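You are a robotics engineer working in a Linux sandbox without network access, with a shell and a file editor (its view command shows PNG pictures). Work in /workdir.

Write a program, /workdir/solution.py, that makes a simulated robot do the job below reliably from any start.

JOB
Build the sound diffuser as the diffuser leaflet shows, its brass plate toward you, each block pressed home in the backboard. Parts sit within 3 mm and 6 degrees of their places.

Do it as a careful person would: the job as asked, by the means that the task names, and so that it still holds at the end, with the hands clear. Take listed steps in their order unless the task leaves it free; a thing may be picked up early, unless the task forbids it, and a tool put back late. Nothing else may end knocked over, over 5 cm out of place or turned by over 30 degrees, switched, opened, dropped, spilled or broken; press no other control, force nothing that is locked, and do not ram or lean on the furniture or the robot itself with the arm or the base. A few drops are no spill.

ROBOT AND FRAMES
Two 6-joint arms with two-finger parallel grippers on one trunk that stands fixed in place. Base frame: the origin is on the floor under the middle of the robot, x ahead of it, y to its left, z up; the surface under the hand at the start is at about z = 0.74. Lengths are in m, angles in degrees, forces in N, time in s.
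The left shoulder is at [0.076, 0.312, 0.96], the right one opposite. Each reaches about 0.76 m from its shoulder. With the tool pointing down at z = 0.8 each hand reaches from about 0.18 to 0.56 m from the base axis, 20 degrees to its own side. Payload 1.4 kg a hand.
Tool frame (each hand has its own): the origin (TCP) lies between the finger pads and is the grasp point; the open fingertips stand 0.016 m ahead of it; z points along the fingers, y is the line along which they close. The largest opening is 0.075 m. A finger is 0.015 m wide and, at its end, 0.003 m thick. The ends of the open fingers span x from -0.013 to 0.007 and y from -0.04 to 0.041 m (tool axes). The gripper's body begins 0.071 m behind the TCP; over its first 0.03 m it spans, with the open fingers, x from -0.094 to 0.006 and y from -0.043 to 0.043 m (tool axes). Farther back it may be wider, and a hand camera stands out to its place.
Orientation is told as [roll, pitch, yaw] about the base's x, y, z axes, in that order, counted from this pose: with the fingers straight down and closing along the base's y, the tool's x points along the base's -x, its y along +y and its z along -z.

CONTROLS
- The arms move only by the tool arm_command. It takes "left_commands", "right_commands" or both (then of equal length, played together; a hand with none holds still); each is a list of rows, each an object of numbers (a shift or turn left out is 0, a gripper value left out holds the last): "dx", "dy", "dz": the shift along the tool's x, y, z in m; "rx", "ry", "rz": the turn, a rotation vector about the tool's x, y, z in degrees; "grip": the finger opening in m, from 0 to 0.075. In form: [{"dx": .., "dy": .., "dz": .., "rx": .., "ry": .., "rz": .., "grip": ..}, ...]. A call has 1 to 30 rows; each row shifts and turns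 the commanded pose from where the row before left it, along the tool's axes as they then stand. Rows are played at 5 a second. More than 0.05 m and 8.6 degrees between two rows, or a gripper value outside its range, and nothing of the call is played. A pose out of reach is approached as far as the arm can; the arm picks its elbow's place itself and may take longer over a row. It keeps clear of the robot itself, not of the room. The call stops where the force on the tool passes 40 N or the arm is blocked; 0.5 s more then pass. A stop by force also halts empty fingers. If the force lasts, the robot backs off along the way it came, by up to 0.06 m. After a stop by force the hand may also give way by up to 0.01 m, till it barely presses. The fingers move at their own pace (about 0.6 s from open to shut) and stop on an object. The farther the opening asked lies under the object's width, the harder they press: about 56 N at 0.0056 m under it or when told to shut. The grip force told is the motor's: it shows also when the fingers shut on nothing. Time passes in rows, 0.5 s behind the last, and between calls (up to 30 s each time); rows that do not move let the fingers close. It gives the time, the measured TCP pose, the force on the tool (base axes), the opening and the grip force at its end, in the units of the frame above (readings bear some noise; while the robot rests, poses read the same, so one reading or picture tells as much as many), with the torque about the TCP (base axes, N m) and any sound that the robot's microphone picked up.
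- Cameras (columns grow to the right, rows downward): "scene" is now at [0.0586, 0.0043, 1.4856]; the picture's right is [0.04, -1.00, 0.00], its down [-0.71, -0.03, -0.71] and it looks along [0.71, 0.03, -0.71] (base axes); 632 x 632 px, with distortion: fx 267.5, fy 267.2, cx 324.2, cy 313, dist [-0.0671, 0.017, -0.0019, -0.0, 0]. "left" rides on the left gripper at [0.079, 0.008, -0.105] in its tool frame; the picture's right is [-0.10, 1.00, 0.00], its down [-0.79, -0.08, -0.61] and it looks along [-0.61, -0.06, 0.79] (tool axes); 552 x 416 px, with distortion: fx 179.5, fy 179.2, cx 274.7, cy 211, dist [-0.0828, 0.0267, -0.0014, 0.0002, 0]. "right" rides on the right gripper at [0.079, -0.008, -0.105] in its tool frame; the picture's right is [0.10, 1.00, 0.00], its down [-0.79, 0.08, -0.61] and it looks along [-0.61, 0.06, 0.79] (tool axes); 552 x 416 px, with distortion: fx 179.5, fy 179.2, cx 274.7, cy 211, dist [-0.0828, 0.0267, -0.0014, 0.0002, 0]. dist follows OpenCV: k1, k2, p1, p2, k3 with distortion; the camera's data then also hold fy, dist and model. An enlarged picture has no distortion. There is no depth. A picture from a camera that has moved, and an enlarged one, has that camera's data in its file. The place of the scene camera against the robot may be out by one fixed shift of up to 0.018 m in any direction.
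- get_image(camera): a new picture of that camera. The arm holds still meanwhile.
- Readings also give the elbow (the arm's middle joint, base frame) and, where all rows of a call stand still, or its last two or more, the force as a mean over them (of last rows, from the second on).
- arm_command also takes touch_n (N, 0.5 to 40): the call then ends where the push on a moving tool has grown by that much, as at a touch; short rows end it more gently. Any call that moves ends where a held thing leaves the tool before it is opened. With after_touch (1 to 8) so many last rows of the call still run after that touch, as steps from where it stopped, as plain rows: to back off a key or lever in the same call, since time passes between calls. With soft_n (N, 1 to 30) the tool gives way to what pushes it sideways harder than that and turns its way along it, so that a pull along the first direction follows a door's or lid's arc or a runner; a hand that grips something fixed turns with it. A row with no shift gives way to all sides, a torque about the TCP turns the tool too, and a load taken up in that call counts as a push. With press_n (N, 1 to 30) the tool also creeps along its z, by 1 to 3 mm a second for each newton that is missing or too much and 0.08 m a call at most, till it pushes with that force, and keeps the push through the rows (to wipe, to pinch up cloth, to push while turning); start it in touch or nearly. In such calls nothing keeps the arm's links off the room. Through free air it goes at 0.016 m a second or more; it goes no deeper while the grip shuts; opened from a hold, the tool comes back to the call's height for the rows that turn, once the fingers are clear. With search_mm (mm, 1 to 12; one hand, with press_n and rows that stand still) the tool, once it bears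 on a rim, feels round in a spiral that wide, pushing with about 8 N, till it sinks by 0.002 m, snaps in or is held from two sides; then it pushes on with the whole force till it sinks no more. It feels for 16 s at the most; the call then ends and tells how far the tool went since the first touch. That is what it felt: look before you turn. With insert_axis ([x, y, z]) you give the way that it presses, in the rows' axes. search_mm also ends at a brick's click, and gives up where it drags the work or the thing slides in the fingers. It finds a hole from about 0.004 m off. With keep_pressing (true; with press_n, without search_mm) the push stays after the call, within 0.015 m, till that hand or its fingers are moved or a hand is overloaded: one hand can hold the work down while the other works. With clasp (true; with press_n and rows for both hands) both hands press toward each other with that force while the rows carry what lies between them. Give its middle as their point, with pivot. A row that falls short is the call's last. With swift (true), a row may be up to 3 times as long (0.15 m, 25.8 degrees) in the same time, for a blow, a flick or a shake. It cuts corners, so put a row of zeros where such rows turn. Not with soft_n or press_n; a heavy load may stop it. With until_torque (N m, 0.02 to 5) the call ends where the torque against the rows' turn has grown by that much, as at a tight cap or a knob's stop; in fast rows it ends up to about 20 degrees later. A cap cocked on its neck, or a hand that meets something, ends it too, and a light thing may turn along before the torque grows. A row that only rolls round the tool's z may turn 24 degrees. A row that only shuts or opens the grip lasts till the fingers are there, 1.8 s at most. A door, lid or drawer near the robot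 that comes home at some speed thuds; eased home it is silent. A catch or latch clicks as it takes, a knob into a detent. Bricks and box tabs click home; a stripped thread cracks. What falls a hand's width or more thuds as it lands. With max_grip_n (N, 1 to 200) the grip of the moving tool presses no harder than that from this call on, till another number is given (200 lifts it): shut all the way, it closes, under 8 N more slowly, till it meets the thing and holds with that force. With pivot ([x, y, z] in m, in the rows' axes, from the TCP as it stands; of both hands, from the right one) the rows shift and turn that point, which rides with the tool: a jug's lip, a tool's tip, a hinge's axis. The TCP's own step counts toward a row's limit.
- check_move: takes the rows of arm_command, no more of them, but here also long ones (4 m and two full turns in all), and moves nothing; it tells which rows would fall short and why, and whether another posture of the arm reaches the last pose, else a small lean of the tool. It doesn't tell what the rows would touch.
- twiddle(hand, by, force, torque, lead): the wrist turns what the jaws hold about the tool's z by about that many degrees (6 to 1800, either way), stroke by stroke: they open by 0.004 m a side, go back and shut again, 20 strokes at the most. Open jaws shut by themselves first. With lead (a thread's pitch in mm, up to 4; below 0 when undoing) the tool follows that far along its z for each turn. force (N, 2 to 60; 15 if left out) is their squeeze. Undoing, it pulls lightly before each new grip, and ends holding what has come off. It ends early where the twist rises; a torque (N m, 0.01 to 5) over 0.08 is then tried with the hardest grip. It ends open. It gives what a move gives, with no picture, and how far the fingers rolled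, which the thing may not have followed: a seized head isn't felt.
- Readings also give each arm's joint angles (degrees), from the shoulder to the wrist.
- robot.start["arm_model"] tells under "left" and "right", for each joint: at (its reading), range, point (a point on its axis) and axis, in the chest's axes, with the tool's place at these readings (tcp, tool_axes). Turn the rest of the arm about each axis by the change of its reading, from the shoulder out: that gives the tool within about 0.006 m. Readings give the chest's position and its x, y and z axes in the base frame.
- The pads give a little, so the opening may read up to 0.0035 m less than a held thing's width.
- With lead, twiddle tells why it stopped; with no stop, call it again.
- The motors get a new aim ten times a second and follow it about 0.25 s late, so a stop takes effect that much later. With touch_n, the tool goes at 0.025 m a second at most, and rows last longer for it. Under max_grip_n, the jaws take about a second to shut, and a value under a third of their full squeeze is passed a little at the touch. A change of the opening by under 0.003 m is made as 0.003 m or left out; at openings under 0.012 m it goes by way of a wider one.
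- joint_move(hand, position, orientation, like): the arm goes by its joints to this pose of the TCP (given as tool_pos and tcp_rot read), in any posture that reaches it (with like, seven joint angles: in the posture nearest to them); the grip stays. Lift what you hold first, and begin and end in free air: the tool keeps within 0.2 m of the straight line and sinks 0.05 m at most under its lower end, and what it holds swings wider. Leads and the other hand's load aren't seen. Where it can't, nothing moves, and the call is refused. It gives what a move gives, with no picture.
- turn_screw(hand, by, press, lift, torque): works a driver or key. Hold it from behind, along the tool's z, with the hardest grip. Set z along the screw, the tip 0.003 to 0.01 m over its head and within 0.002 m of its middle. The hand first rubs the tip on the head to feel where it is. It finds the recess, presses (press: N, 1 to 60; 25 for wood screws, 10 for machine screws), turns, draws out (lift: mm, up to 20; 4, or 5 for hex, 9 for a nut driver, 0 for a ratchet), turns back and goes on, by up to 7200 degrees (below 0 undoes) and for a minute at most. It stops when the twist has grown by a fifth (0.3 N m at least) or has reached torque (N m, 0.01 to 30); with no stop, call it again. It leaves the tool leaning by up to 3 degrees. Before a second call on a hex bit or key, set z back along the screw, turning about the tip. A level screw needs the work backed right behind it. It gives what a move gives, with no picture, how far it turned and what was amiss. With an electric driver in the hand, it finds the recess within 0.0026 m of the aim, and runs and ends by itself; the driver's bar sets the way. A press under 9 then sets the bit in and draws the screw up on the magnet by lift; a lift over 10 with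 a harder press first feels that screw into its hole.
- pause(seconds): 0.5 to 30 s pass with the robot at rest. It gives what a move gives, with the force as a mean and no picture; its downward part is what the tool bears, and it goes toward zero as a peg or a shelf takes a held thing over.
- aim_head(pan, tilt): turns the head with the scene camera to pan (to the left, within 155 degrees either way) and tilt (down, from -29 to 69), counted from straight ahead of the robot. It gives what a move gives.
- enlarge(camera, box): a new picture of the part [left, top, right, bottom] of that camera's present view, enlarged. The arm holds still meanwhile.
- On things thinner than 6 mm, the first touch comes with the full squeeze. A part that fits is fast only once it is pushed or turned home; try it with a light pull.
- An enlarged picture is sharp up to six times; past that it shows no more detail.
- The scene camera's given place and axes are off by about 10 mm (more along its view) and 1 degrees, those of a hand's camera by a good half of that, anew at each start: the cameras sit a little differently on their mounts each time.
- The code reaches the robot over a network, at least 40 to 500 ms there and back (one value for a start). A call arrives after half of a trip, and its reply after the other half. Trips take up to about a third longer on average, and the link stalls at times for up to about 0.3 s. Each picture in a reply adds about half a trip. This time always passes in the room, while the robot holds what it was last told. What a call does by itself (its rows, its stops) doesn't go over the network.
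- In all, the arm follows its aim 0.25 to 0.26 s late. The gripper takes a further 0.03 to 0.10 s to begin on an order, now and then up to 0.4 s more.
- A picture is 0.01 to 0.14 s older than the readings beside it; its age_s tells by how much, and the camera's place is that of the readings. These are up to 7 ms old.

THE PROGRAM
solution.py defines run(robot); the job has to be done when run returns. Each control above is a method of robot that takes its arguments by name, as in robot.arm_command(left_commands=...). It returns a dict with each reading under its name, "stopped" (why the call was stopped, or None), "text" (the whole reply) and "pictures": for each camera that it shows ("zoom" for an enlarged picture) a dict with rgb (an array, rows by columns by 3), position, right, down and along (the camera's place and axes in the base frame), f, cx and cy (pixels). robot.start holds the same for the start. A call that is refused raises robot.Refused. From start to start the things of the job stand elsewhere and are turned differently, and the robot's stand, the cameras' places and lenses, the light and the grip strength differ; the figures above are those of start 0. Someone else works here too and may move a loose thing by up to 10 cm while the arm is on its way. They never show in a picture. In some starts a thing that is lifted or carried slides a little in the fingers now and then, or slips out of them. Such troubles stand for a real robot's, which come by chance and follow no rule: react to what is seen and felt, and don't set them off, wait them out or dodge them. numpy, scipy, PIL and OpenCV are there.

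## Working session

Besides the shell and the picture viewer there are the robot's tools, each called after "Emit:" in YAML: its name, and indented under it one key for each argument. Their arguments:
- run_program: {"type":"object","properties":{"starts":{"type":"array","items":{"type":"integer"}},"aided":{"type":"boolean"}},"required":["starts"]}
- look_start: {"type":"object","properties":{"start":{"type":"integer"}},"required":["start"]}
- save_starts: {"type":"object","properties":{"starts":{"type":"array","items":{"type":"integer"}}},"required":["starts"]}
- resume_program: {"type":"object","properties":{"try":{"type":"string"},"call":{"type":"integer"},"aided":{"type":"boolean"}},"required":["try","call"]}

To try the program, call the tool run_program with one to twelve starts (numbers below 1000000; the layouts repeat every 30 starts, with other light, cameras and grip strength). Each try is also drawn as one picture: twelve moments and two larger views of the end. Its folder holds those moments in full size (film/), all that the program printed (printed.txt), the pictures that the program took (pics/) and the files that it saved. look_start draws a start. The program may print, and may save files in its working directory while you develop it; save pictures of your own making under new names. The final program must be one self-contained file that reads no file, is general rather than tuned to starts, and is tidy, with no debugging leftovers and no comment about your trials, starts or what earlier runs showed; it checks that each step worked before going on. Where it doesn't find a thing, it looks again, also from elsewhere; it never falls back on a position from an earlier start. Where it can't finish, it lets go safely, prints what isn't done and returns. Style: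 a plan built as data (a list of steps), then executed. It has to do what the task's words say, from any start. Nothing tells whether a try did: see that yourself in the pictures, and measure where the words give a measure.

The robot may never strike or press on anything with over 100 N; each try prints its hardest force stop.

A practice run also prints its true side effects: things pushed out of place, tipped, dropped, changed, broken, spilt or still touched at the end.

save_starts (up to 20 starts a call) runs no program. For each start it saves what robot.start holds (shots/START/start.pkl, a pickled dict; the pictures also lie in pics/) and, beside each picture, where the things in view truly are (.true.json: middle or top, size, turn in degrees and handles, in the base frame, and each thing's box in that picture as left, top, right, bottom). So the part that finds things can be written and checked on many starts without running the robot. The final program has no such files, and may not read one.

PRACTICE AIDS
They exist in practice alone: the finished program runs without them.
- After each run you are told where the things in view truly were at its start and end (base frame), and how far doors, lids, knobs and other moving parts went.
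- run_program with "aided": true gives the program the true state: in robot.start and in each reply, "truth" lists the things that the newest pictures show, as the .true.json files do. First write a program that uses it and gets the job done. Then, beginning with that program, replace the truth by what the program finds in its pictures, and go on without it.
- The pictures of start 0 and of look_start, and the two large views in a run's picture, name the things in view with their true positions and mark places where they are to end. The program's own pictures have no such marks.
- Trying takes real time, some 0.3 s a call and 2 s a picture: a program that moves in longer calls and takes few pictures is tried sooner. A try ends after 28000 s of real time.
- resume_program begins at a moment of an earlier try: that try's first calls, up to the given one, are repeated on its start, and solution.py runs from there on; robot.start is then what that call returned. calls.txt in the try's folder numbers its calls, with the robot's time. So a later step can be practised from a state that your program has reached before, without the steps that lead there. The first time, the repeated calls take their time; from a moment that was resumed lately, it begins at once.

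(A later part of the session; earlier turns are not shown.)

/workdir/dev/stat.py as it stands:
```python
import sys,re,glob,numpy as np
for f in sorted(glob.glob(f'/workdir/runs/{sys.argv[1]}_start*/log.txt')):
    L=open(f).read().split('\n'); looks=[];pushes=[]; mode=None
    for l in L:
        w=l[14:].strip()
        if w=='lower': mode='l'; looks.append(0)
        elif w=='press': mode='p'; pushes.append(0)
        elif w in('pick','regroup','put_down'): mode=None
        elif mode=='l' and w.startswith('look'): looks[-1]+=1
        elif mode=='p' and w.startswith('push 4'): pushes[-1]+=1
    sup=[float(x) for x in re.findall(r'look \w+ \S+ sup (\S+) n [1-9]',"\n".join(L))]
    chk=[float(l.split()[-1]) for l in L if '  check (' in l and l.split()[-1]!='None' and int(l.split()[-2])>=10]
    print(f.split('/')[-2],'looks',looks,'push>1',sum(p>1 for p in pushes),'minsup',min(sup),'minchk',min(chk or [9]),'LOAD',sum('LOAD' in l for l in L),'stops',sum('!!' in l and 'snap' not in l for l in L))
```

View /workdir/runs/040_start90/film.png

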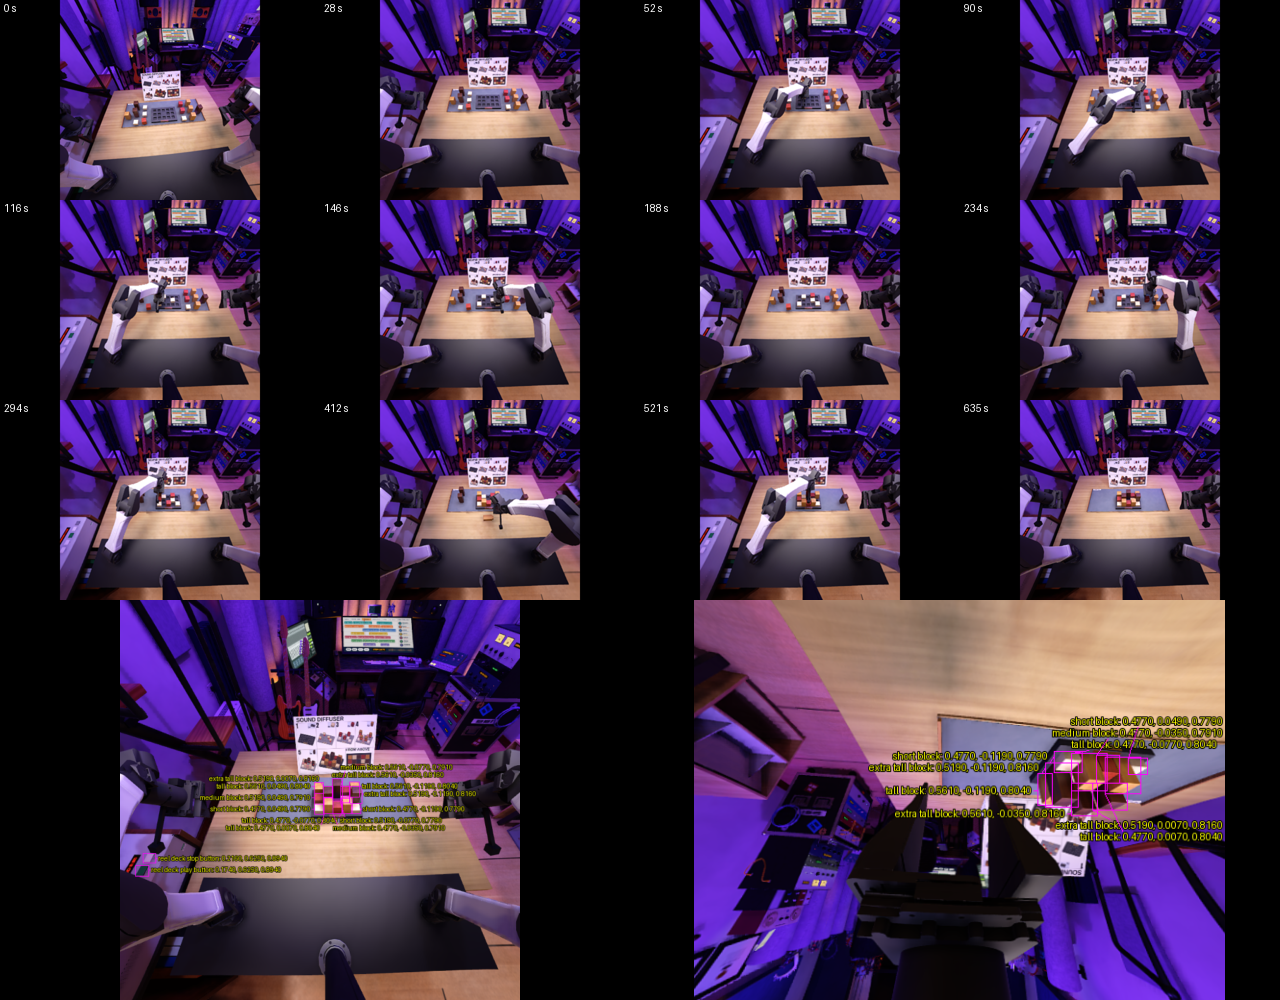

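Emit:
run_program:
  starts: [95,96,97,98,99,100,101,102,103,104,105,106]

```text
start 95: the program ran to its end; ended at 528 s after 372 calls; force stops 0; side effects: none; picture: runs/041_start95/film.png
truly, at the start (base frame, m): short block middle [0.45, 0.22, 0.768], turned -93.0 degrees; tall block middle [0.61, -0.29, 0.793], turned -93.0 degrees; medium block middle [0.53, -0.215, 0.781], turned -91.0 degrees; tall block middle [0.51, 0.295, 0.793], turned -90.0 degrees; short block middle [0.45, -0.215, 0.768], turned -89.0 degrees; medium block middle [0.45, 0.145, 0.781], turned -83.0 degrees; extra tall block middle [0.53, 0.22, 0.806], turned -86.0 degrees; short block middle [0.53, 0.145, 0.768], turned -88.0 degrees; extra tall block middle [0.51, -0.365, 0.806], turned -83.0 degrees; tall block middle [0.45, -0.29, 0.793], turned -94.0 degrees; short block middle [0.61, 0.145, 0.768], turned -95.0 degrees; extra tall block middle [0.61, 0.22, 0.806], turned -88.0 degrees; medium block middle [0.61, -0.215, 0.781], turned -96.0 degrees; tall block middle [0.53, -0.29, 0.793], turned -97.0 degrees; reel deck zero button middle [0.258, 0.625, 0.894], slid to -0.0 (shut 0.0, open 0.002); reel deck stop button middle [0.216, 0.625, 0.894], slid to -0.0 (shut 0.0, open 0.002)
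truly, at the end (base frame, m): short block middle [0.475, 0.049, 0.779], turned -89.0 degrees; tall block middle [0.476, -0.077, 0.804], turned -90.0 degrees; medium block middle [0.475, -0.035, 0.791], turned -90.0 degrees; tall block middle [0.559, 0.05, 0.804], turned -90.0 degrees; short block middle [0.476, -0.119, 0.779], turned -90.0 degrees; medium block middle [0.517, 0.049, 0.791], turned -89.0 degrees; extra tall block middle [0.517, 0.007, 0.816], turned -88.0 degrees; short block middle [0.518, -0.077, 0.779], turned -89.0 degrees; extra tall block middle [0.518, -0.119, 0.816], turned -90.0 degrees; tall block middle [0.56, -0.118, 0.804], turned -90.0 degrees; extra tall block middle [0.559, -0.034, 0.816], turned -89.0 degrees; medium block middle [0.56, -0.076, 0.791], turned -90.0 degrees; tall block middle [0.475, 0.007, 0.804], turned -90.0 degrees; reel deck zero button middle [0.258, 0.625, 0.894], slid to -0.0 (shut 0.0, open 0.002); reel deck stop button middle [0.216, 0.625, 0.894], slid to -0.0 (shut 0.0, open 0.002); reel deck play button middle [0.174, 0.625, 0.894], slid to -0.0 (shut 0.0, open 0.002)
truly, parts that move: reel deck zero button slides from 0 (shut) to 2 (open) mm: -0 at the start, -0 to -0 on the way, -0 at the end; reel deck stop button slides from 0 (shut) to 2 (open) mm: -0 at the start, -0 to -0 on the way, -0 at the end; reel deck play button slides from 0 (shut) to 2 (open) mm: -0 at the start, -0 to -0 on the way, -0 at the end
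Seat the tall block of row 1, column 5: the tall block has slipped out of the right hand
The diffuser is built.

start 96: the program ran to its end; ended at 568 s after 343 calls; force stops 0; side effects: none; picture: runs/041_start96/film.png
truly, at the start (base frame, m): short block middle [0.45, 0.22, 0.768], turned -93.0 degrees; tall block middle [0.61, -0.29, 0.793], turned -93.0 degrees; medium block middle [0.53, -0.215, 0.781], turned -91.0 degrees; tall block middle [0.51, 0.295, 0.793], turned -90.0 degrees; short block middle [0.45, -0.215, 0.768], turned -89.0 degrees; medium block middle [0.45, 0.145, 0.781], turned -83.0 degrees; extra tall block middle [0.53, 0.22, 0.806], turned -86.0 degrees; short block middle [0.53, 0.145, 0.768], turned -88.0 degrees; extra tall block middle [0.51, -0.365, 0.806], turned -83.0 degrees; tall block middle [0.45, -0.29, 0.793], turned -94.0 degrees; short block middle [0.61, 0.145, 0.768], turned -95.0 degrees; extra tall block middle [0.61, 0.22, 0.806], turned -88.0 degrees; medium block middle [0.61, -0.215, 0.781], turned -96.0 degrees; tall block middle [0.53, -0.29, 0.793], turned -97.0 degrees; reel deck zero button middle [0.258, 0.625, 0.894], slid to -0.0 (shut 0.0, open 0.002); reel deck stop button middle [0.216, 0.625, 0.894], slid to -0.0 (shut 0.0, open 0.002)
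truly, at the end (base frame, m): short block middle [0.475, 0.05, 0.779], turned -90.0 degrees; tall block middle [0.475, 0.008, 0.804], turned -90.0 degrees; medium block middle [0.475, -0.034, 0.791], turned -90.0 degrees; tall block middle [0.559, 0.05, 0.804], turned -90.0 degrees; short block middle [0.475, -0.118, 0.779], turned -90.0 degrees; medium block middle [0.517, 0.05, 0.791], turned -90.0 degrees; extra tall block middle [0.517, 0.008, 0.816], turned -90.0 degrees; short block middle [0.559, 0.008, 0.779], turned -90.0 degrees; extra tall block middle [0.517, -0.118, 0.816], turned -90.0 degrees; tall block middle [0.559, -0.118, 0.804], turned -90.0 degrees; short block middle [0.517, -0.076, 0.779], turned -90.0 degrees; extra tall block middle [0.559, -0.034, 0.816], turned -90.0 degrees; medium block middle [0.559, -0.076, 0.791], turned -90.0 degrees; tall block middle [0.475, -0.076, 0.804], turned -90.0 degrees; reel deck zero button middle [0.258, 0.625, 0.894], slid to -0.0 (shut 0.0, open 0.002); reel deck stop button middle [0.216, 0.625, 0.894], slid to -0.0 (shut 0.0, open 0.002)
truly, parts that move: reel deck zero button slides from 0 (shut) to 2 (open) mm: -0 at the start, -0 to -0 on the way, -0 at the end; reel deck stop button slides from 0 (shut) to 2 (open) mm: -0 at the start, -0 to -0 on the way, -0 at the end
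The diffuser is built.

start 97: the program ran to its end; ended at 527 s after 356 calls; force stops 0; side effects: none; picture: runs/041_start97/film.png
truly, at the start (base frame, m): short block middle [0.45, 0.22, 0.768], turned -93.0 degrees; tall block middle [0.61, -0.29, 0.793], turned -93.0 degrees; medium block middle [0.53, -0.215, 0.781], turned -91.0 degrees; tall block middle [0.51, 0.295, 0.793], turned -90.0 degrees; short block middle [0.45, -0.215, 0.768], turned -89.0 degrees; medium block middle [0.45, 0.145, 0.781], turned -83.0 degrees; extra tall block middle [0.53, 0.22, 0.806], turned -86.0 degrees; short block middle [0.53, 0.145, 0.768], turned -88.0 degrees; extra tall block middle [0.51, -0.365, 0.806], turned -83.0 degrees; tall block middle [0.45, -0.29, 0.793], turned -94.0 degrees; short block middle [0.61, 0.145, 0.768], turned -95.0 degrees; extra tall block middle [0.61, 0.22, 0.806], turned -88.0 degrees; medium block middle [0.61, -0.215, 0.781], turned -96.0 degrees; tall block middle [0.53, -0.29, 0.793], turned -97.0 degrees; reel deck zero button middle [0.258, 0.625, 0.894], slid to -0.0 (shut 0.0, open 0.002); reel deck stop button middle [0.216, 0.625, 0.894], slid to -0.0 (shut 0.0, open 0.002)
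truly, at the end (base frame, m): short block middle [0.478, 0.049, 0.779], turned -90.0 degrees; tall block middle [0.478, -0.077, 0.804], turned -91.0 degrees; medium block middle [0.478, -0.035, 0.791], turned -90.0 degrees; tall block middle [0.562, 0.048, 0.804], turned -90.0 degrees; short block middle [0.478, -0.119, 0.779], turned -90.0 degrees; medium block middle [0.52, 0.049, 0.791], turned -90.0 degrees; extra tall block middle [0.52, 0.007, 0.816], turned -89.0 degrees; short block middle [0.52, -0.077, 0.779], turned -90.0 degrees; extra tall block middle [0.52, -0.119, 0.816], turned -91.0 degrees; tall block middle [0.562, -0.12, 0.804], turned -91.0 degrees; extra tall block middle [0.562, -0.036, 0.816], turned -89.0 degrees; medium block middle [0.562, -0.078, 0.791], turned -90.0 degrees; tall block middle [0.478, 0.007, 0.804], turned -90.0 degrees; reel deck zero button middle [0.258, 0.625, 0.894], slid to -0.0 (shut 0.0, open 0.002); reel deck stop button middle [0.216, 0.625, 0.894], slid to -0.0 (shut 0.0, open 0.002); reel deck play button middle [0.174, 0.625, 0.894], slid to -0.0 (shut 0.0, open 0.002)
truly, parts that move: reel deck zero button slides from 0 (shut) to 2 (open) mm: -0 at the start, -0 to -0 on the way, -0 at the end; reel deck stop button slides from 0 (shut) to 2 (open) mm: -0 at the start, -0 to -0 on the way, -0 at the end; reel deck play button slides from 0 (shut) to 2 (open) mm: -0 at the start, -0 to -0 on the way, -0 at the end
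The diffuser is built.

start 98: the program ran to its end; ended at 483 s after 352 calls; force stops 0; side effects: none; picture: runs/041_start98/film.png
truly, at the start (base frame, m): short block middle [0.45, 0.22, 0.768], turned -93.0 degrees; tall block middle [0.61, -0.29, 0.793], turned -93.0 degrees; medium block middle [0.53, -0.215, 0.781], turned -91.0 degrees; tall block middle [0.51, 0.295, 0.793], turned -90.0 degrees; short block middle [0.45, -0.215, 0.768], turned -89.0 degrees; medium block middle [0.45, 0.145, 0.781], turned -83.0 degrees; extra tall block middle [0.53, 0.22, 0.806], turned -86.0 degrees; short block middle [0.53, 0.145, 0.768], turned -88.0 degrees; extra tall block middle [0.51, -0.365, 0.806], turned -83.0 degrees; tall block middle [0.45, -0.29, 0.793], turned -94.0 degrees; short block middle [0.61, 0.145, 0.768], turned -95.0 degrees; extra tall block middle [0.61, 0.22, 0.806], turned -88.0 degrees; medium block middle [0.61, -0.215, 0.781], turned -96.0 degrees; tall block middle [0.53, -0.29, 0.793], turned -97.0 degrees; reel deck zero button middle [0.258, 0.625, 0.894], slid to -0.0 (shut 0.0, open 0.002); reel deck stop button middle [0.216, 0.625, 0.894], slid to -0.0 (shut 0.0, open 0.002)
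truly, at the end (base frame, m): short block middle [0.56, 0.008, 0.779], turned -90.0 degrees; tall block middle [0.56, -0.118, 0.804], turned -90.0 degrees; medium block middle [0.476, -0.035, 0.791], turned -90.0 degrees; tall block middle [0.559, 0.05, 0.804], turned -90.0 degrees; short block middle [0.476, -0.119, 0.779], turned -90.0 degrees; medium block middle [0.517, 0.05, 0.791], turned -90.0 degrees; extra tall block middle [0.518, 0.008, 0.816], turned -89.0 degrees; short block middle [0.518, -0.076, 0.779], turned -89.0 degrees; extra tall block middle [0.518, -0.118, 0.816], turned -90.0 degrees; tall block middle [0.476, -0.077, 0.804], turned -90.0 degrees; short block middle [0.475, 0.049, 0.779], turned -90.0 degrees; extra tall block middle [0.56, -0.034, 0.816], turned -89.0 degrees; medium block middle [0.56, -0.076, 0.791], turned -89.0 degrees; tall block middle [0.476, 0.007, 0.804], turned -90.0 degrees; reel deck zero button middle [0.258, 0.625, 0.894], slid to -0.0 (shut 0.0, open 0.002); reel deck stop button middle [0.216, 0.625, 0.894], slid to -0.0 (shut 0.0, open 0.002)
truly, parts that move: reel deck zero button slides from 0 (shut) to 2 (open) mm: -0 at the start, -0 to -0 on the way, -0 at the end; reel deck stop button slides from 0 (shut) to 2 (open) mm: -0 at the start, -0 to -0 on the way, -0 at the end
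The diffuser is built.

start 99: the program ran to its end; ended at 777 s after 430 calls; force stops 0; side effects: none; picture: runs/041_start99/film.png
truly, at the start (base frame, m): short block middle [0.45, 0.22, 0.768], turned -93.0 degrees; tall block middle [0.61, -0.29, 0.793], turned -93.0 degrees; medium block middle [0.53, -0.215, 0.781], turned -91.0 degrees; tall block middle [0.51, 0.295, 0.793], turned -90.0 degrees; short block middle [0.45, -0.215, 0.768], turned -89.0 degrees; medium block middle [0.45, 0.145, 0.781], turned -83.0 degrees; extra tall block middle [0.53, 0.22, 0.806], turned -86.0 degrees; short block middle [0.53, 0.145, 0.768], turned -88.0 degrees; extra tall block middle [0.51, -0.365, 0.806], turned -83.0 degrees; tall block middle [0.45, -0.29, 0.793], turned -94.0 degrees; short block middle [0.61, 0.145, 0.768], turned -95.0 degrees; extra tall block middle [0.61, 0.22, 0.806], turned -88.0 degrees; medium block middle [0.61, -0.215, 0.781], turned -96.0 degrees; tall block middle [0.53, -0.29, 0.793], turned -97.0 degrees; reel deck zero button middle [0.258, 0.625, 0.894], slid to -0.0 (shut 0.0, open 0.002); reel deck stop button middle [0.216, 0.625, 0.894], slid to -0.0 (shut 0.0, open 0.002)
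truly, at the end (base frame, m): short block middle [0.519, -0.077, 0.779], turned -90.0 degrees; tall block middle [0.477, -0.077, 0.804], turned -91.0 degrees; medium block middle [0.477, -0.035, 0.791], turned -91.0 degrees; tall block middle [0.561, 0.049, 0.804], turned -90.0 degrees; short block middle [0.477, -0.119, 0.779], turned -90.0 degrees; medium block middle [0.519, 0.049, 0.791], turned -90.0 degrees; extra tall block middle [0.561, -0.035, 0.816], turned -90.0 degrees; short block middle [0.477, 0.049, 0.779], turned -90.0 degrees; extra tall block middle [0.519, -0.119, 0.816], turned -91.0 degrees; tall block middle [0.477, 0.007, 0.804], turned -90.0 degrees; extra tall block middle [0.519, 0.007, 0.816], turned -89.0 degrees; medium block middle [0.561, -0.077, 0.791], turned -90.0 degrees; tall block middle [0.561, -0.119, 0.804], turned -90.0 degrees; reel deck zero button middle [0.258, 0.625, 0.894], slid to -0.0 (shut 0.0, open 0.002); reel deck stop button middle [0.216, 0.625, 0.894], slid to -0.0 (shut 0.0, open 0.002); reel deck play button middle [0.174, 0.625, 0.894], slid to -0.0 (shut 0.0, open 0.002)
truly, parts that move: reel deck zero button slides from 0 (shut) to 2 (open) mm: -0 at the start, -0 to -0 on the way, -0 at the end; reel deck stop button slides from 0 (shut) to 2 (open) mm: -0 at the start, -0 to -0 on the way, -0 at the end; reel deck play button slides from 0 (shut) to 2 (open) mm: -0 at the start, -0 to -0 on the way, -0 at the end
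Seat the short block of row 2, column 4: the short block is not where it was
Seat the short block of row 2, column 4: the tall block has slipped out of the left hand
Seat the short block of row 3, column 1: the short block has slipped out of the left hand
Seat the tall block of row 1, column 1: the tall block has slipped out of the left hand
The diffuser is built.

start 100: the program ran to its end; ended at 509 s after 355 calls; force stops 0; side effects: none; picture: runs/041_start100/film.png
truly, at the start (base frame, m): short block middle [0.45, 0.22, 0.768], turned -93.0 degrees; tall block middle [0.61, -0.29, 0.793], turned -93.0 degrees; medium block middle [0.53, -0.215, 0.781], turned -91.0 degrees; tall block middle [0.51, 0.295, 0.793], turned -90.0 degrees; short block middle [0.45, -0.215, 0.768], turned -89.0 degrees; medium block middle [0.45, 0.145, 0.781], turned -83.0 degrees; extra tall block middle [0.53, 0.22, 0.806], turned -86.0 degrees; short block middle [0.53, 0.145, 0.768], turned -88.0 degrees; extra tall block middle [0.51, -0.365, 0.806], turned -83.0 degrees; tall block middle [0.45, -0.29, 0.793], turned -94.0 degrees; short block middle [0.61, 0.145, 0.768], turned -95.0 degrees; extra tall block middle [0.61, 0.22, 0.806], turned -88.0 degrees; medium block middle [0.61, -0.215, 0.781], turned -96.0 degrees; tall block middle [0.53, -0.29, 0.793], turned -97.0 degrees; reel deck zero button middle [0.258, 0.625, 0.894], slid to -0.0 (shut 0.0, open 0.002); reel deck stop button middle [0.216, 0.625, 0.894], slid to -0.0 (shut 0.0, open 0.002)
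truly, at the end (base frame, m): short block middle [0.476, 0.049, 0.779], turned -90.0 degrees; tall block middle [0.476, 0.007, 0.804], turned -90.0 degrees; medium block middle [0.477, -0.035, 0.791], turned -90.0 degrees; tall block middle [0.56, 0.049, 0.804], turned -90.0 degrees; short block middle [0.477, -0.119, 0.779], turned -90.0 degrees; medium block middle [0.518, 0.049, 0.791], turned -90.0 degrees; extra tall block middle [0.518, 0.007, 0.816], turned -89.0 degrees; short block middle [0.519, -0.077, 0.779], turned -89.0 degrees; extra tall block middle [0.519, -0.119, 0.816], turned -90.0 degrees; tall block middle [0.477, -0.077, 0.804], turned -90.0 degrees; extra tall block middle [0.561, -0.035, 0.816], turned -89.0 degrees; medium block middle [0.561, -0.077, 0.791], turned -90.0 degrees; tall block middle [0.561, -0.119, 0.804], turned -90.0 degrees; reel deck zero button middle [0.258, 0.625, 0.894], slid to -0.0 (shut 0.0, open 0.002); reel deck stop button middle [0.216, 0.625, 0.894], slid to -0.0 (shut 0.0, open 0.002); reel deck play button middle [0.174, 0.625, 0.894], slid to -0.0 (shut 0.0, open 0.002)
truly, parts that move: reel deck zero button slides from 0 (shut) to 2 (open) mm: -0 at the start, -0 to -0 on the way, -0 at the end; reel deck stop button slides from 0 (shut) to 2 (open) mm: -0 at the start, -0 to -0 on the way, -0 at the end; reel deck play button slides from 0 (shut) to 2 (open) mm: -0 at the start, -0 to -0 on the way, -0 at the end
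Seat the medium block of row 1, column 4: the medium block is not where it was
The diffuser is built.

start 101: the program ran to its end; ended at 495 s after 371 calls; force stops 0; side effects: none; picture: runs/041_start101/film.png
truly, at the start (base frame, m): short block middle [0.45, 0.22, 0.768], turned -93.0 degrees; tall block middle [0.61, -0.29, 0.793], turned -93.0 degrees; medium block middle [0.53, -0.215, 0.781], turned -91.0 degrees; tall block middle [0.51, 0.295, 0.793], turned -90.0 degrees; short block middle [0.45, -0.215, 0.768], turned -89.0 degrees; medium block middle [0.45, 0.145, 0.781], turned -83.0 degrees; extra tall block middle [0.53, 0.22, 0.806], turned -86.0 degrees; short block middle [0.53, 0.145, 0.768], turned -88.0 degrees; extra tall block middle [0.51, -0.365, 0.806], turned -83.0 degrees; tall block middle [0.45, -0.29, 0.793], turned -94.0 degrees; short block middle [0.61, 0.145, 0.768], turned -95.0 degrees; extra tall block middle [0.61, 0.22, 0.806], turned -88.0 degrees; medium block middle [0.61, -0.215, 0.781], turned -96.0 degrees; tall block middle [0.53, -0.29, 0.793], turned -97.0 degrees; reel deck zero button middle [0.258, 0.625, 0.894], slid to -0.0 (shut 0.0, open 0.002); reel deck stop button middle [0.216, 0.625, 0.894], slid to -0.0 (shut 0.0, open 0.002)
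truly, at the end (base frame, m): short block middle [0.52, -0.077, 0.779], turned -89.0 degrees; tall block middle [0.478, 0.007, 0.804], turned -90.0 degrees; medium block middle [0.562, -0.077, 0.791], turned -90.0 degrees; tall block middle [0.562, 0.049, 0.804], turned -90.0 degrees; short block middle [0.478, -0.119, 0.779], turned -90.0 degrees; medium block middle [0.52, 0.049, 0.791], turned -90.0 degrees; extra tall block middle [0.562, -0.035, 0.816], turned -89.0 degrees; short block middle [0.478, 0.049, 0.779], turned -90.0 degrees; extra tall block middle [0.52, -0.119, 0.816], turned -90.0 degrees; tall block middle [0.562, -0.119, 0.804], turned -90.0 degrees; extra tall block middle [0.52, 0.007, 0.816], turned -89.0 degrees; medium block middle [0.478, -0.035, 0.791], turned -90.0 degrees; tall block middle [0.478, -0.077, 0.804], turned -90.0 degrees; reel deck zero button middle [0.258, 0.625, 0.894], slid to -0.0 (shut 0.0, open 0.002); reel deck stop button middle [0.216, 0.625, 0.894], slid to -0.0 (shut 0.0, open 0.002); reel deck play button middle [0.174, 0.625, 0.894], slid to -0.0 (shut 0.0, open 0.002)
truly, parts that move: reel deck zero button slides from 0 (shut) to 2 (open) mm: -0 at the start, -0 to -0 on the way, -0 at the end; reel deck stop button slides from 0 (shut) to 2 (open) mm: -0 at the start, -0 to -0 on the way, -0 at the end; reel deck play button slides from 0 (shut) to 2 (open) mm: -0 at the start, -0 to -0 on the way, -0 at the end
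Seat the medium block of row 1, column 4: the block had slid too far in the fingers and was put down
The diffuser is built.

start 102: the program ran to its end; ended at 527 s after 355 calls; force stops 0; side effects: none; picture: runs/041_start102/film.png
truly, at the start (base frame, m): short block middle [0.45, 0.22, 0.768], turned -93.0 degrees; tall block middle [0.61, -0.29, 0.793], turned -93.0 degrees; medium block middle [0.53, -0.215, 0.781], turned -91.0 degrees; tall block middle [0.51, 0.295, 0.793], turned -90.0 degrees; short block middle [0.45, -0.215, 0.768], turned -89.0 degrees; medium block middle [0.45, 0.145, 0.781], turned -83.0 degrees; extra tall block middle [0.53, 0.22, 0.806], turned -86.0 degrees; short block middle [0.53, 0.145, 0.768], turned -88.0 degrees; extra tall block middle [0.51, -0.365, 0.806], turned -83.0 degrees; tall block middle [0.45, -0.29, 0.793], turned -94.0 degrees; short block middle [0.61, 0.145, 0.768], turned -95.0 degrees; extra tall block middle [0.61, 0.22, 0.806], turned -88.0 degrees; medium block middle [0.61, -0.215, 0.781], turned -96.0 degrees; tall block middle [0.53, -0.29, 0.793], turned -97.0 degrees; reel deck zero button middle [0.258, 0.625, 0.894], slid to -0.0 (shut 0.0, open 0.002); reel deck stop button middle [0.216, 0.625, 0.894], slid to -0.0 (shut 0.0, open 0.002)
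truly, at the end (base frame, m): short block middle [0.476, 0.049, 0.779], turned -91.0 degrees; tall block middle [0.558, -0.12, 0.804], turned -91.0 degrees; medium block middle [0.475, -0.035, 0.791], turned -91.0 degrees; tall block middle [0.56, 0.048, 0.804], turned -91.0 degrees; short block middle [0.474, -0.119, 0.779], turned -91.0 degrees; medium block middle [0.518, 0.048, 0.791], turned -91.0 degrees; extra tall block middle [0.518, 0.006, 0.816], turned -90.0 degrees; short block middle [0.516, -0.078, 0.779], turned -90.0 degrees; extra tall block middle [0.516, -0.12, 0.816], turned -91.0 degrees; tall block middle [0.476, 0.007, 0.804], turned -91.0 degrees; extra tall block middle [0.559, -0.036, 0.816], turned -90.0 degrees; medium block middle [0.558, -0.078, 0.791], turned -91.0 degrees; tall block middle [0.474, -0.077, 0.804], turned -91.0 degrees; reel deck zero button middle [0.258, 0.625, 0.894], slid to -0.0 (shut 0.0, open 0.002); reel deck stop button middle [0.216, 0.625, 0.894], slid to -0.0 (shut 0.0, open 0.002); reel deck play button middle [0.174, 0.625, 0.894], slid to -0.0 (shut 0.0, open 0.002)
truly, parts that move: reel deck zero button slides from 0 (shut) to 2 (open) mm: -0 at the start, -0 to -0 on the way, -0 at the end; reel deck stop button slides from 0 (shut) to 2 (open) mm: -0 at the start, -0 to -0 on the way, -0 at the end; reel deck play button slides from 0 (shut) to 2 (open) mm: -0 at the start, -0 to -0 on the way, -0 at the end
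The diffuser is built.

start 103: the program ran to its end; ended at 571 s after 351 calls; force stops 0; side effects: none; picture: runs/041_start103/film.png
truly, at the start (base frame, m): short block middle [0.45, 0.22, 0.768], turned -93.0 degrees; tall block middle [0.61, -0.29, 0.793], turned -93.0 degrees; medium block middle [0.53, -0.215, 0.781], turned -91.0 degrees; tall block middle [0.51, 0.295, 0.793], turned -90.0 degrees; short block middle [0.45, -0.215, 0.768], turned -89.0 degrees; medium block middle [0.45, 0.145, 0.781], turned -83.0 degrees; extra tall block middle [0.53, 0.22, 0.806], turned -86.0 degrees; short block middle [0.53, 0.145, 0.768], turned -88.0 degrees; extra tall block middle [0.51, -0.365, 0.806], turned -83.0 degrees; tall block middle [0.45, -0.29, 0.793], turned -94.0 degrees; short block middle [0.61, 0.145, 0.768], turned -95.0 degrees; extra tall block middle [0.61, 0.22, 0.806], turned -88.0 degrees; medium block middle [0.61, -0.215, 0.781], turned -96.0 degrees; tall block middle [0.53, -0.29, 0.793], turned -97.0 degrees; diffuser backboard middle [0.52, -0.035, 0.761], turned -90.0 degrees; diffuser tray middle [0.56, -0.035, 0.751], turned -90.0 degrees
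truly, at the end (base frame, m): short block middle [0.477, 0.049, 0.779], turned -90.0 degrees; tall block middle [0.477, -0.077, 0.804], turned -90.0 degrees; medium block middle [0.477, -0.035, 0.791], turned -90.0 degrees; tall block middle [0.561, 0.049, 0.804], turned -90.0 degrees; short block middle [0.477, -0.119, 0.779], turned -90.0 degrees; medium block middle [0.519, 0.049, 0.791], turned -90.0 degrees; extra tall block middle [0.519, 0.007, 0.816], turned -89.0 degrees; short block middle [0.519, -0.077, 0.779], turned -89.0 degrees; extra tall block middle [0.519, -0.119, 0.816], turned -90.0 degrees; tall block middle [0.477, 0.007, 0.804], turned -90.0 degrees; short block middle [0.561, 0.007, 0.779], turned -90.0 degrees; extra tall block middle [0.561, -0.035, 0.816], turned -89.0 degrees; medium block middle [0.561, -0.077, 0.791], turned -90.0 degrees; tall block middle [0.561, -0.119, 0.804], turned -91.0 degrees; reel deck zero button middle [0.258, 0.625, 0.894], slid to -0.0 (shut 0.0, open 0.002); reel deck stop button middle [0.216, 0.625, 0.894], slid to -0.0 (shut 0.0, open 0.002)
truly, parts that move: reel deck zero button slides from 0 (shut) to 2 (open) mm: -0 at the start, -0 to -0 on the way, -0 at the end; reel deck stop button slides from 0 (shut) to 2 (open) mm: -0 at the start, -0 to -0 on the way, -0 at the end
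The diffuser is built.

start 104: the program ran to its end; ended at 673 s after 414 calls; force stops 0; side effects: none; picture: runs/041_start104/film.png
truly, at the start (base frame, m): short block middle [0.45, 0.22, 0.768], turned -93.0 degrees; tall block middle [0.61, -0.29, 0.793], turned -93.0 degrees; medium block middle [0.53, -0.215, 0.781], turned -91.0 degrees; tall block middle [0.51, 0.295, 0.793], turned -90.0 degrees; short block middle [0.45, -0.215, 0.768], turned -89.0 degrees; medium block middle [0.45, 0.145, 0.781], turned -83.0 degrees; extra tall block middle [0.53, 0.22, 0.806], turned -86.0 degrees; short block middle [0.53, 0.145, 0.768], turned -88.0 degrees; extra tall block middle [0.51, -0.365, 0.806], turned -83.0 degrees; tall block middle [0.45, -0.29, 0.793], turned -94.0 degrees; short block middle [0.61, 0.145, 0.768], turned -95.0 degrees; extra tall block middle [0.61, 0.22, 0.806], turned -88.0 degrees; medium block middle [0.61, -0.215, 0.781], turned -96.0 degrees; tall block middle [0.53, -0.29, 0.793], turned -97.0 degrees; reel deck zero button middle [0.258, 0.625, 0.894], slid to -0.0 (shut 0.0, open 0.002); reel deck stop button middle [0.216, 0.625, 0.894], slid to -0.0 (shut 0.0, open 0.002)
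truly, at the end (base frame, m): short block middle [0.516, -0.049, 0.779], turned -85.0 degrees; tall block middle [0.474, -0.052, 0.804], turned -86.0 degrees; medium block middle [0.471, -0.01, 0.791], turned -86.0 degrees; tall block middle [0.548, 0.08, 0.804], turned -86.0 degrees; short block middle [0.477, -0.094, 0.779], turned -86.0 degrees; medium block middle [0.506, 0.077, 0.791], turned -85.0 degrees; extra tall block middle [0.51, 0.035, 0.816], turned -85.0 degrees; short block middle [0.465, 0.074, 0.779], turned -86.0 degrees; extra tall block middle [0.519, -0.09, 0.816], turned -86.0 degrees; tall block middle [0.468, 0.032, 0.804], turned 4.0 degrees; extra tall block middle [0.555, -0.004, 0.816], turned -85.0 degrees; medium block middle [0.558, -0.045, 0.791], turned -86.0 degrees; tall block middle [0.561, -0.087, 0.804], turned -86.0 degrees; reel deck zero button middle [0.258, 0.625, 0.894], slid to -0.0 (shut 0.0, open 0.002); reel deck stop button middle [0.216, 0.625, 0.894], slid to -0.0 (shut 0.0, open 0.002); reel deck play button middle [0.174, 0.625, 0.894], slid to -0.0 (shut 0.0, open 0.002)
truly, parts that move: reel deck zero button slides from 0 (shut) to 2 (open) mm: -0 at the start, -0 to -0 on the way, -0 at the end; reel deck stop button slides from 0 (shut) to 2 (open) mm: -0 at the start, -0 to -0 on the way, -0 at the end; reel deck play button slides from 0 (shut) to 2 (open) mm: -0 at the start, -0 to -0 on the way, -0 at the end
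Seat the short block of row 2, column 4: the short block has slipped out of the left hand
Seat the medium block of row 1, column 4: the medium block is not where it was
Seat the medium block of row 1, column 4: the block had slid too far in the fingers and was put down
The diffuser is built.

start 105: the program ran to its end; ended at 578 s after 344 calls; force stops 0; side effects: none; picture: runs/041_start105/film.png
truly, at the start (base frame, m): short block middle [0.45, 0.22, 0.768], turned -93.0 degrees; tall block middle [0.61, -0.29, 0.793], turned -93.0 degrees; medium block middle [0.53, -0.215, 0.781], turned -91.0 degrees; tall block middle [0.51, 0.295, 0.793], turned -90.0 degrees; short block middle [0.45, -0.215, 0.768], turned -89.0 degrees; medium block middle [0.45, 0.145, 0.781], turned -83.0 degrees; extra tall block middle [0.53, 0.22, 0.806], turned -86.0 degrees; short block middle [0.53, 0.145, 0.768], turned -88.0 degrees; extra tall block middle [0.51, -0.365, 0.806], turned -83.0 degrees; tall block middle [0.45, -0.29, 0.793], turned -94.0 degrees; short block middle [0.61, 0.145, 0.768], turned -95.0 degrees; extra tall block middle [0.61, 0.22, 0.806], turned -88.0 degrees; medium block middle [0.61, -0.215, 0.781], turned -96.0 degrees; tall block middle [0.53, -0.29, 0.793], turned -97.0 degrees; diffuser backboard middle [0.52, -0.035, 0.761], turned -90.0 degrees; diffuser tray middle [0.56, -0.035, 0.751], turned -90.0 degrees
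truly, at the end (base frame, m): short block middle [0.52, -0.077, 0.779], turned -90.0 degrees; tall block middle [0.478, 0.007, 0.804], turned -90.0 degrees; medium block middle [0.478, -0.035, 0.791], turned -91.0 degrees; tall block middle [0.562, 0.048, 0.804], turned -90.0 degrees; short block middle [0.477, -0.119, 0.779], turned -90.0 degrees; medium block middle [0.52, 0.049, 0.791], turned -90.0 degrees; extra tall block middle [0.52, 0.007, 0.816], turned -89.0 degrees; short block middle [0.478, 0.049, 0.779], turned -90.0 degrees; extra tall block middle [0.519, -0.119, 0.816], turned -90.0 degrees; tall block middle [0.561, -0.12, 0.804], turned -91.0 degrees; short block middle [0.562, 0.006, 0.779], turned -90.0 degrees; extra tall block middle [0.562, -0.036, 0.816], turned -90.0 degrees; medium block middle [0.562, -0.078, 0.791], turned -90.0 degrees; tall block middle [0.478, -0.077, 0.804], turned -91.0 degrees; reel deck zero button middle [0.258, 0.625, 0.894], slid to -0.0 (shut 0.0, open 0.002); reel deck stop button middle [0.216, 0.625, 0.894], slid to -0.0 (shut 0.0, open 0.002)
truly, parts that move: reel deck zero button slides from 0 (shut) to 2 (open) mm: -0 at the start, -0 to -0 on the way, -0 at the end; reel deck play button slides from 0 (shut) to 2 (open) mm: -0 at the start, -0 to -0 on the way, -0 at the end; reel deck stop button slides from 0 (shut) to 2 (open) mm: -0 at the start, -0 to -0 on the way, -0 at the end
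The diffuser is built.

start 106: the program ran to its end; ended at 520 s after 361 calls; force stops 0; side effects: none; picture: runs/041_start106/film.png
truly, at the start (base frame, m): short block middle [0.45, 0.22, 0.768], turned -93.0 degrees; tall block middle [0.61, -0.29, 0.793], turned -93.0 degrees; medium block middle [0.53, -0.215, 0.781], turned -91.0 degrees; tall block middle [0.51, 0.295, 0.793], turned -90.0 degrees; short block middle [0.45, -0.215, 0.768], turned -89.0 degrees; medium block middle [0.45, 0.145, 0.781], turned -83.0 degrees; extra tall block middle [0.53, 0.22, 0.806], turned -86.0 degrees; short block middle [0.53, 0.145, 0.768], turned -88.0 degrees; extra tall block middle [0.51, -0.365, 0.806], turned -83.0 degrees; tall block middle [0.45, -0.29, 0.793], turned -94.0 degrees; short block middle [0.61, 0.145, 0.768], turned -95.0 degrees; extra tall block middle [0.61, 0.22, 0.806], turned -88.0 degrees; medium block middle [0.61, -0.215, 0.781], turned -96.0 degrees; tall block middle [0.53, -0.29, 0.793], turned -97.0 degrees; reel deck zero button middle [0.258, 0.625, 0.894], slid to -0.0 (shut 0.0, open 0.002); reel deck stop button middle [0.216, 0.625, 0.894], slid to -0.0 (shut 0.0, open 0.002)
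truly, at the end (base frame, m): short block middle [0.518, -0.076, 0.779], turned -89.0 degrees; tall block middle [0.476, -0.077, 0.804], turned -90.0 degrees; medium block middle [0.475, -0.035, 0.791], turned -90.0 degrees; tall block middle [0.559, 0.05, 0.804], turned -90.0 degrees; short block middle [0.476, -0.119, 0.779], turned -90.0 degrees; medium block middle [0.517, 0.05, 0.791], turned -90.0 degrees; extra tall block middle [0.559, -0.034, 0.816], turned -89.0 degrees; short block middle [0.475, 0.049, 0.779], turned -90.0 degrees; extra tall block middle [0.518, -0.118, 0.816], turned -89.0 degrees; tall block middle [0.56, -0.118, 0.804], turned -90.0 degrees; extra tall block middle [0.517, 0.008, 0.816], turned -89.0 degrees; medium block middle [0.56, -0.076, 0.791], turned -89.0 degrees; tall block middle [0.475, 0.007, 0.804], turned -90.0 degrees; reel deck zero button middle [0.258, 0.625, 0.894], slid to -0.0 (shut 0.0, open 0.002); reel deck stop button middle [0.216, 0.625, 0.894], slid to -0.0 (shut 0.0, open 0.002); reel deck play button middle [0.174, 0.625, 0.894], slid to -0.0 (shut 0.0, open 0.002)
truly, parts that move: reel deck zero button slides from 0 (shut) to 2 (open) mm: -0 at the start, -0 to -0 on the way, -0 at the end; reel deck stop button slides from 0 (shut) to 2 (open) mm: -0 at the start, -0 to -0 on the way, -0 at the end; reel deck play button slides from 0 (shut) to 2 (open) mm: -0 at the start, -0 to -0 on the way, -0 at the end
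The diffuser is built.
```

```bash
cd /workdir/dev; python3 stat.py 041; grep -n "PRINT\|survey\|examine\|choose\|put at\|LOAD\|!! " ../runs/041_start104/log.txt | grep -v snap | cut -c1-215 | head -50
```

```text
041_start100 looks [3, 3, 3, 4, 4, 5, 4, 8, 7, 6, 6, 6, 10, 8] push>1 0 minsup 0.81 minchk 0.75 LOAD 0 stops 0
041_start101 looks [3, 3, 3, 4, 1, 4, 4, 4, 7, 7, 6, 6, 6, 13, 9] push>1 0 minsup 0.82 minchk 0.81 LOAD 2 stops 0
041_start102 looks [3, 3, 3, 4, 4, 8, 4, 6, 6, 6, 7, 7, 10, 8] push>1 0 minsup 0.78 minchk 0.52 LOAD 0 stops 0
041_start103 looks [3, 3, 3, 4, 4, 6, 4, 7, 6, 6, 7, 7, 11, 8] push>1 0 minsup 0.79 minchk 0.53 LOAD 0 stops 0
041_start104 looks [4, 0, 3, 3, 4, 0, 1, 4, 5, 4, 6, 6, 6, 6, 8, 10, 10] push>1 1 minsup 0.81 minchk 0.73 LOAD 3 stops 1
041_start105 looks [4, 3, 3, 4, 4, 5, 4, 7, 6, 6, 6, 6, 11, 8] push>1 0 minsup 0.78 minchk 0.65 LOAD 0 stops 0
041_start106 looks [3, 3, 3, 4, 4, 5, 4, 7, 7, 6, 6, 6, 16, 9] push>1 0 minsup 0.77 minchk 0.66 LOAD 0 stops 0
041_start95 looks [3, 3, 3, 4, 4, 6, 4, 8, 0, 7, 6, 6, 9, 10, 8] push>1 0 minsup 0.8 minchk 0.72 LOAD 1 stops 1
041_start96 looks [3, 3, 3, 4, 4, 5, 4, 7, 6, 6, 6, 7, 10, 8] push>1 0 minsup 0.77 minchk 0.61 LOAD 0 stops 0
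041_start97 looks [3, 3, 3, 4, 4, 6, 4, 6, 7, 6, 7, 8, 11, 9] push>1 0 minsup 0.8 minchk 0.75 LOAD 0 stops 0
041_start98 looks [3, 3, 3, 4, 4, 4, 4, 9, 7, 6, 6, 6, 11, 9] push>1 0 minsup 0.77 minchk 0.75 LOAD 0 stops 0
041_start99 looks [3, 3, 0, 3, 4, 4, 5, 4, 6, 6, 6, 6, 7, 11, 8] push>1 0 minsup 0.75 minchk 0.79 LOAD 1 stops 1
4:[   7    4.7] survey 8.2s board [516.  -23.7 772. ] 0.3 [('t', 449, -280, 762, -4), ('e', 524, 231, 762, 5), ('t', 528, -279, 762, 82), ('e', 509, -354, 762, 5), ('e', 604, 232, 762, 2), ('m', 607, -202, 762, -6),
16:[  17   29.8] choose ('short', (0, 1)) 0.3s left ('s', 605, 157, 762, -1) yaw -1 slant 35 z [0.57, -0.01, -0.82] tib [-5.  0. 23.] open 0.052 cost 5.4 near None
41:[  37   65.3] choose ('short', (1, 3)) 0.2s left ('s', 527, 157, 762, 1) yaw 1 slant 40 z [0.64, 0.01, -0.77] tib [-5.  0. 23.] open 0.052 cost 8.3 near None
51:[  45   77.4]    !! arm_command [] stopped in row 4: the held thing left the tool; the commande
52:[  45   77.4] PRINT Seat the short block of row 2, column 4: the short block has slipped out of the left hand
58:[  51   83.2] survey 4.1s board [515.9 -23.5 772. ] 0.5 [('t', 448, -280, 762, -4), ('e', 525, 231, 762, 5), ('t', 528, -279, 762, 82), ('e', 509, -354, 762, 6), ('e', 605, 232, 762, 2), ('m', 609, -205, 762, -7)
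63:[  53   91.2] examine 1.5s ('s', 531, 154, 762, 3)  -> [('s', 531, 154, 762, 1)] 
64:[  53   91.2] choose ('short', (1, 3)) 0.2s left ('s', 445, 231, 762, -2) yaw -2 slant 40 z [0.64, -0.03, -0.77] tib [-5.  0. 23.] open 0.052 cost 5.8 near None
85:[  69  117.1] choose ('short', (2, 0)) 0.2s left ('s', 531, 154, 762, 2) yaw 2 slant 20 z [0.34, 0.01, -0.94] tib [-5.  0. 23.] open 0.052 cost 1.8 near None
108:[  87  146.3] choose ('short', (2, 4)) 0.1s right ('s', 448, -204, 762, 0) yaw -0 slant 20 z [0.34, -0.0, -0.94] tib [-5.  0. 23.] open 0.052 cost 1.8 near None
133:[ 107  174.7] choose ('medium', (0, 3)) 0.3s right ('m', 607, -204, 762, -7) yaw -7 slant 30 z [0.5, -0.06, -0.87] tib [-5.  0. 40.] open 0.052 cost 0.7 near None
145:[ 117  188.2] PRINT Seat the medium block of row 1, column 4: the medium block is not where it was
150:[ 122  197.3] survey 6.9s board [509.6  -6.6 772. ] 4.4 [('e', 526, 231, 762, 4), ('t', 527, -279, 762, 82), ('e', 508, -354, 762, 6), ('e', 606, 231, 762, 2), ('m', 447, 156, 762, 7), ('t', 608, -279, 762, 87),
154:[ 124  210.1]     LOAD 0.8 tib change [ 3.2 -0.  23.6] [ -0.7 -13.    0.6]
163:[ 130  220.2] put at ('m', 359, -25, 752, 0)
164:[ 130  220.2] PRINT Seat the medium block of row 1, column 4: the block had slid too far in the fingers and was put down
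168:[ 133  225.0] survey 0.2s board [508.7   4.6 772. ] 4.6 [('e', 526, 231, 762, 4), ('t', 527, -279, 762, 82), ('e', 508, -354, 762, 6), ('e', 606, 231, 762, 2), ('m', 447, 156, 762, 7), ('t', 608, -279, 762, 87),
173:[ 135  227.5] examine 1.9s ('t', 'FALLEN', [440, -346, 770], [-0.22, -0.98, -0.0])  -> [('t', 'FALLEN', [439, -346, 770], [-0.22, -0.98, -0.0])] 
177:[ 137  231.7] examine 1.5s ('m', 528, -204, 762, 0)  -> [('m', 528, -204, 762, 0)] 
181:[ 139  235.9] examine 1.6s ('m', 359, -25, 752, 0)  -> [('m', 361, -25, 752, 1)] 
182:[ 139  235.9] choose ('medium', (0, 3)) 0.3s right ('m', 361, -25, 752, 1) yaw 1 slant 30 z [0.5, 0.01, -0.87] tib [-5.  0. 40.] open 0.052 cost 1.1 near None
205:[ 157  263.0] choose ('medium', (1, 0)) 0.2s left ('m', 446, 157, 762, 8) yaw 8 slant 20 z [0.34, 0.05, -0.94] tib [-5.  0. 40.] open 0.052 cost -0.9 near None
234:[ 181  303.6] choose ('medium', (2, 2)) 0.1s right ('m', 529, -204, 762, -1) yaw -1 slant 25 z [0.42, -0.01, -0.91] tib [-5.  0. 40.] open 0.052 cost -0.7 near None
247:[ 192  322.1]     LOAD 0.91 tib change [ 0.5 -0.2  4.8] [ 0.1 -0.5 -0.1]
260:[ 201  334.3] choose ('tall', (0, 0)) 5.0s right ('t', 'FALLEN', [439, -348, 770], [-0.22, -0.98, -0.0]) yaw -103 slant 25 z [0.09, 0.41, -0.91] tib [-6.3  0.  40.5] open 0.055999999999999994 cost 9.8 near 0.09
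276:[ 214  364.0] put at ('t', 358, 95, 752, 0)
282:[ 218  373.1] examine 1.5s ('t', 358, 95, 752, 0)  -> [('t', 359, 95, 752, 0)] 
283:[ 218  373.1] choose ('tall', (0, 0)) 0.4s left ('t', 504, 307, 762, 2) yaw 2 slant 30 z [0.5, 0.02, -0.87] tib [-5.  0. 65.] open 0.052 cost 0.4 near None
311:[ 241  412.2] choose ('tall', (0, 4)) 0.3s right ('t', 529, -280, 762, 83) yaw -7 slant 30 z [0.5, -0.06, -0.87] tib [-5.  0. 73.] open 0.052 cost 1.8 near None
340:[ 265  446.0] choose ('tall', (2, 1)) 0.3s left ('t', 359, 95, 752, 0) yaw -0 slant 30 z [0.5, -0.0, -0.87] tib [-5.  0. 73.] open 0.052 cost 0.8 near None
353:[ 276  463.1]     LOAD 0.89 tib change [1.  0.3 5.1] [-0.2 -0.1  0.1]
371:[ 290  485.7] choose ('tall', (2, 3)) 0.1s right ('t', 608, -278, 762, 86) yaw -4 slant 30 z [0.5, -0.03, -0.87] tib [-5.  0. 73.] open 0.052 cost 1.1 near None
400:[ 314  521.4] choose ('extra tall', (0, 2)) 0.3s left ('e', 605, 231, 762, 1) yaw 1 slant 45 z [0.71, 0.01, -0.71] tib [-5.  0. 90.] open 0.052 cost 5.8 near None
436:[ 345  572.2] choose ('extra tall', (1, 1)) 0.2s left ('e', 525, 231, 762, 5) yaw 5 slant 35 z [0.57, 0.05, -0.82] tib [-5.  0. 90.] open 0.052 cost 3.0 near None
473:[ 377  615.9] choose ('extra tall', (1, 4)) 0.2s right ('e', 509, -355, 762, 7) yaw 7 slant 30 z [0.5, 0.06, -0.87] tib [-5.  0. 90.] open 0.052 cost 0.2 near None
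528:[ 414  672.7] PRINT The diffuser is built.
```

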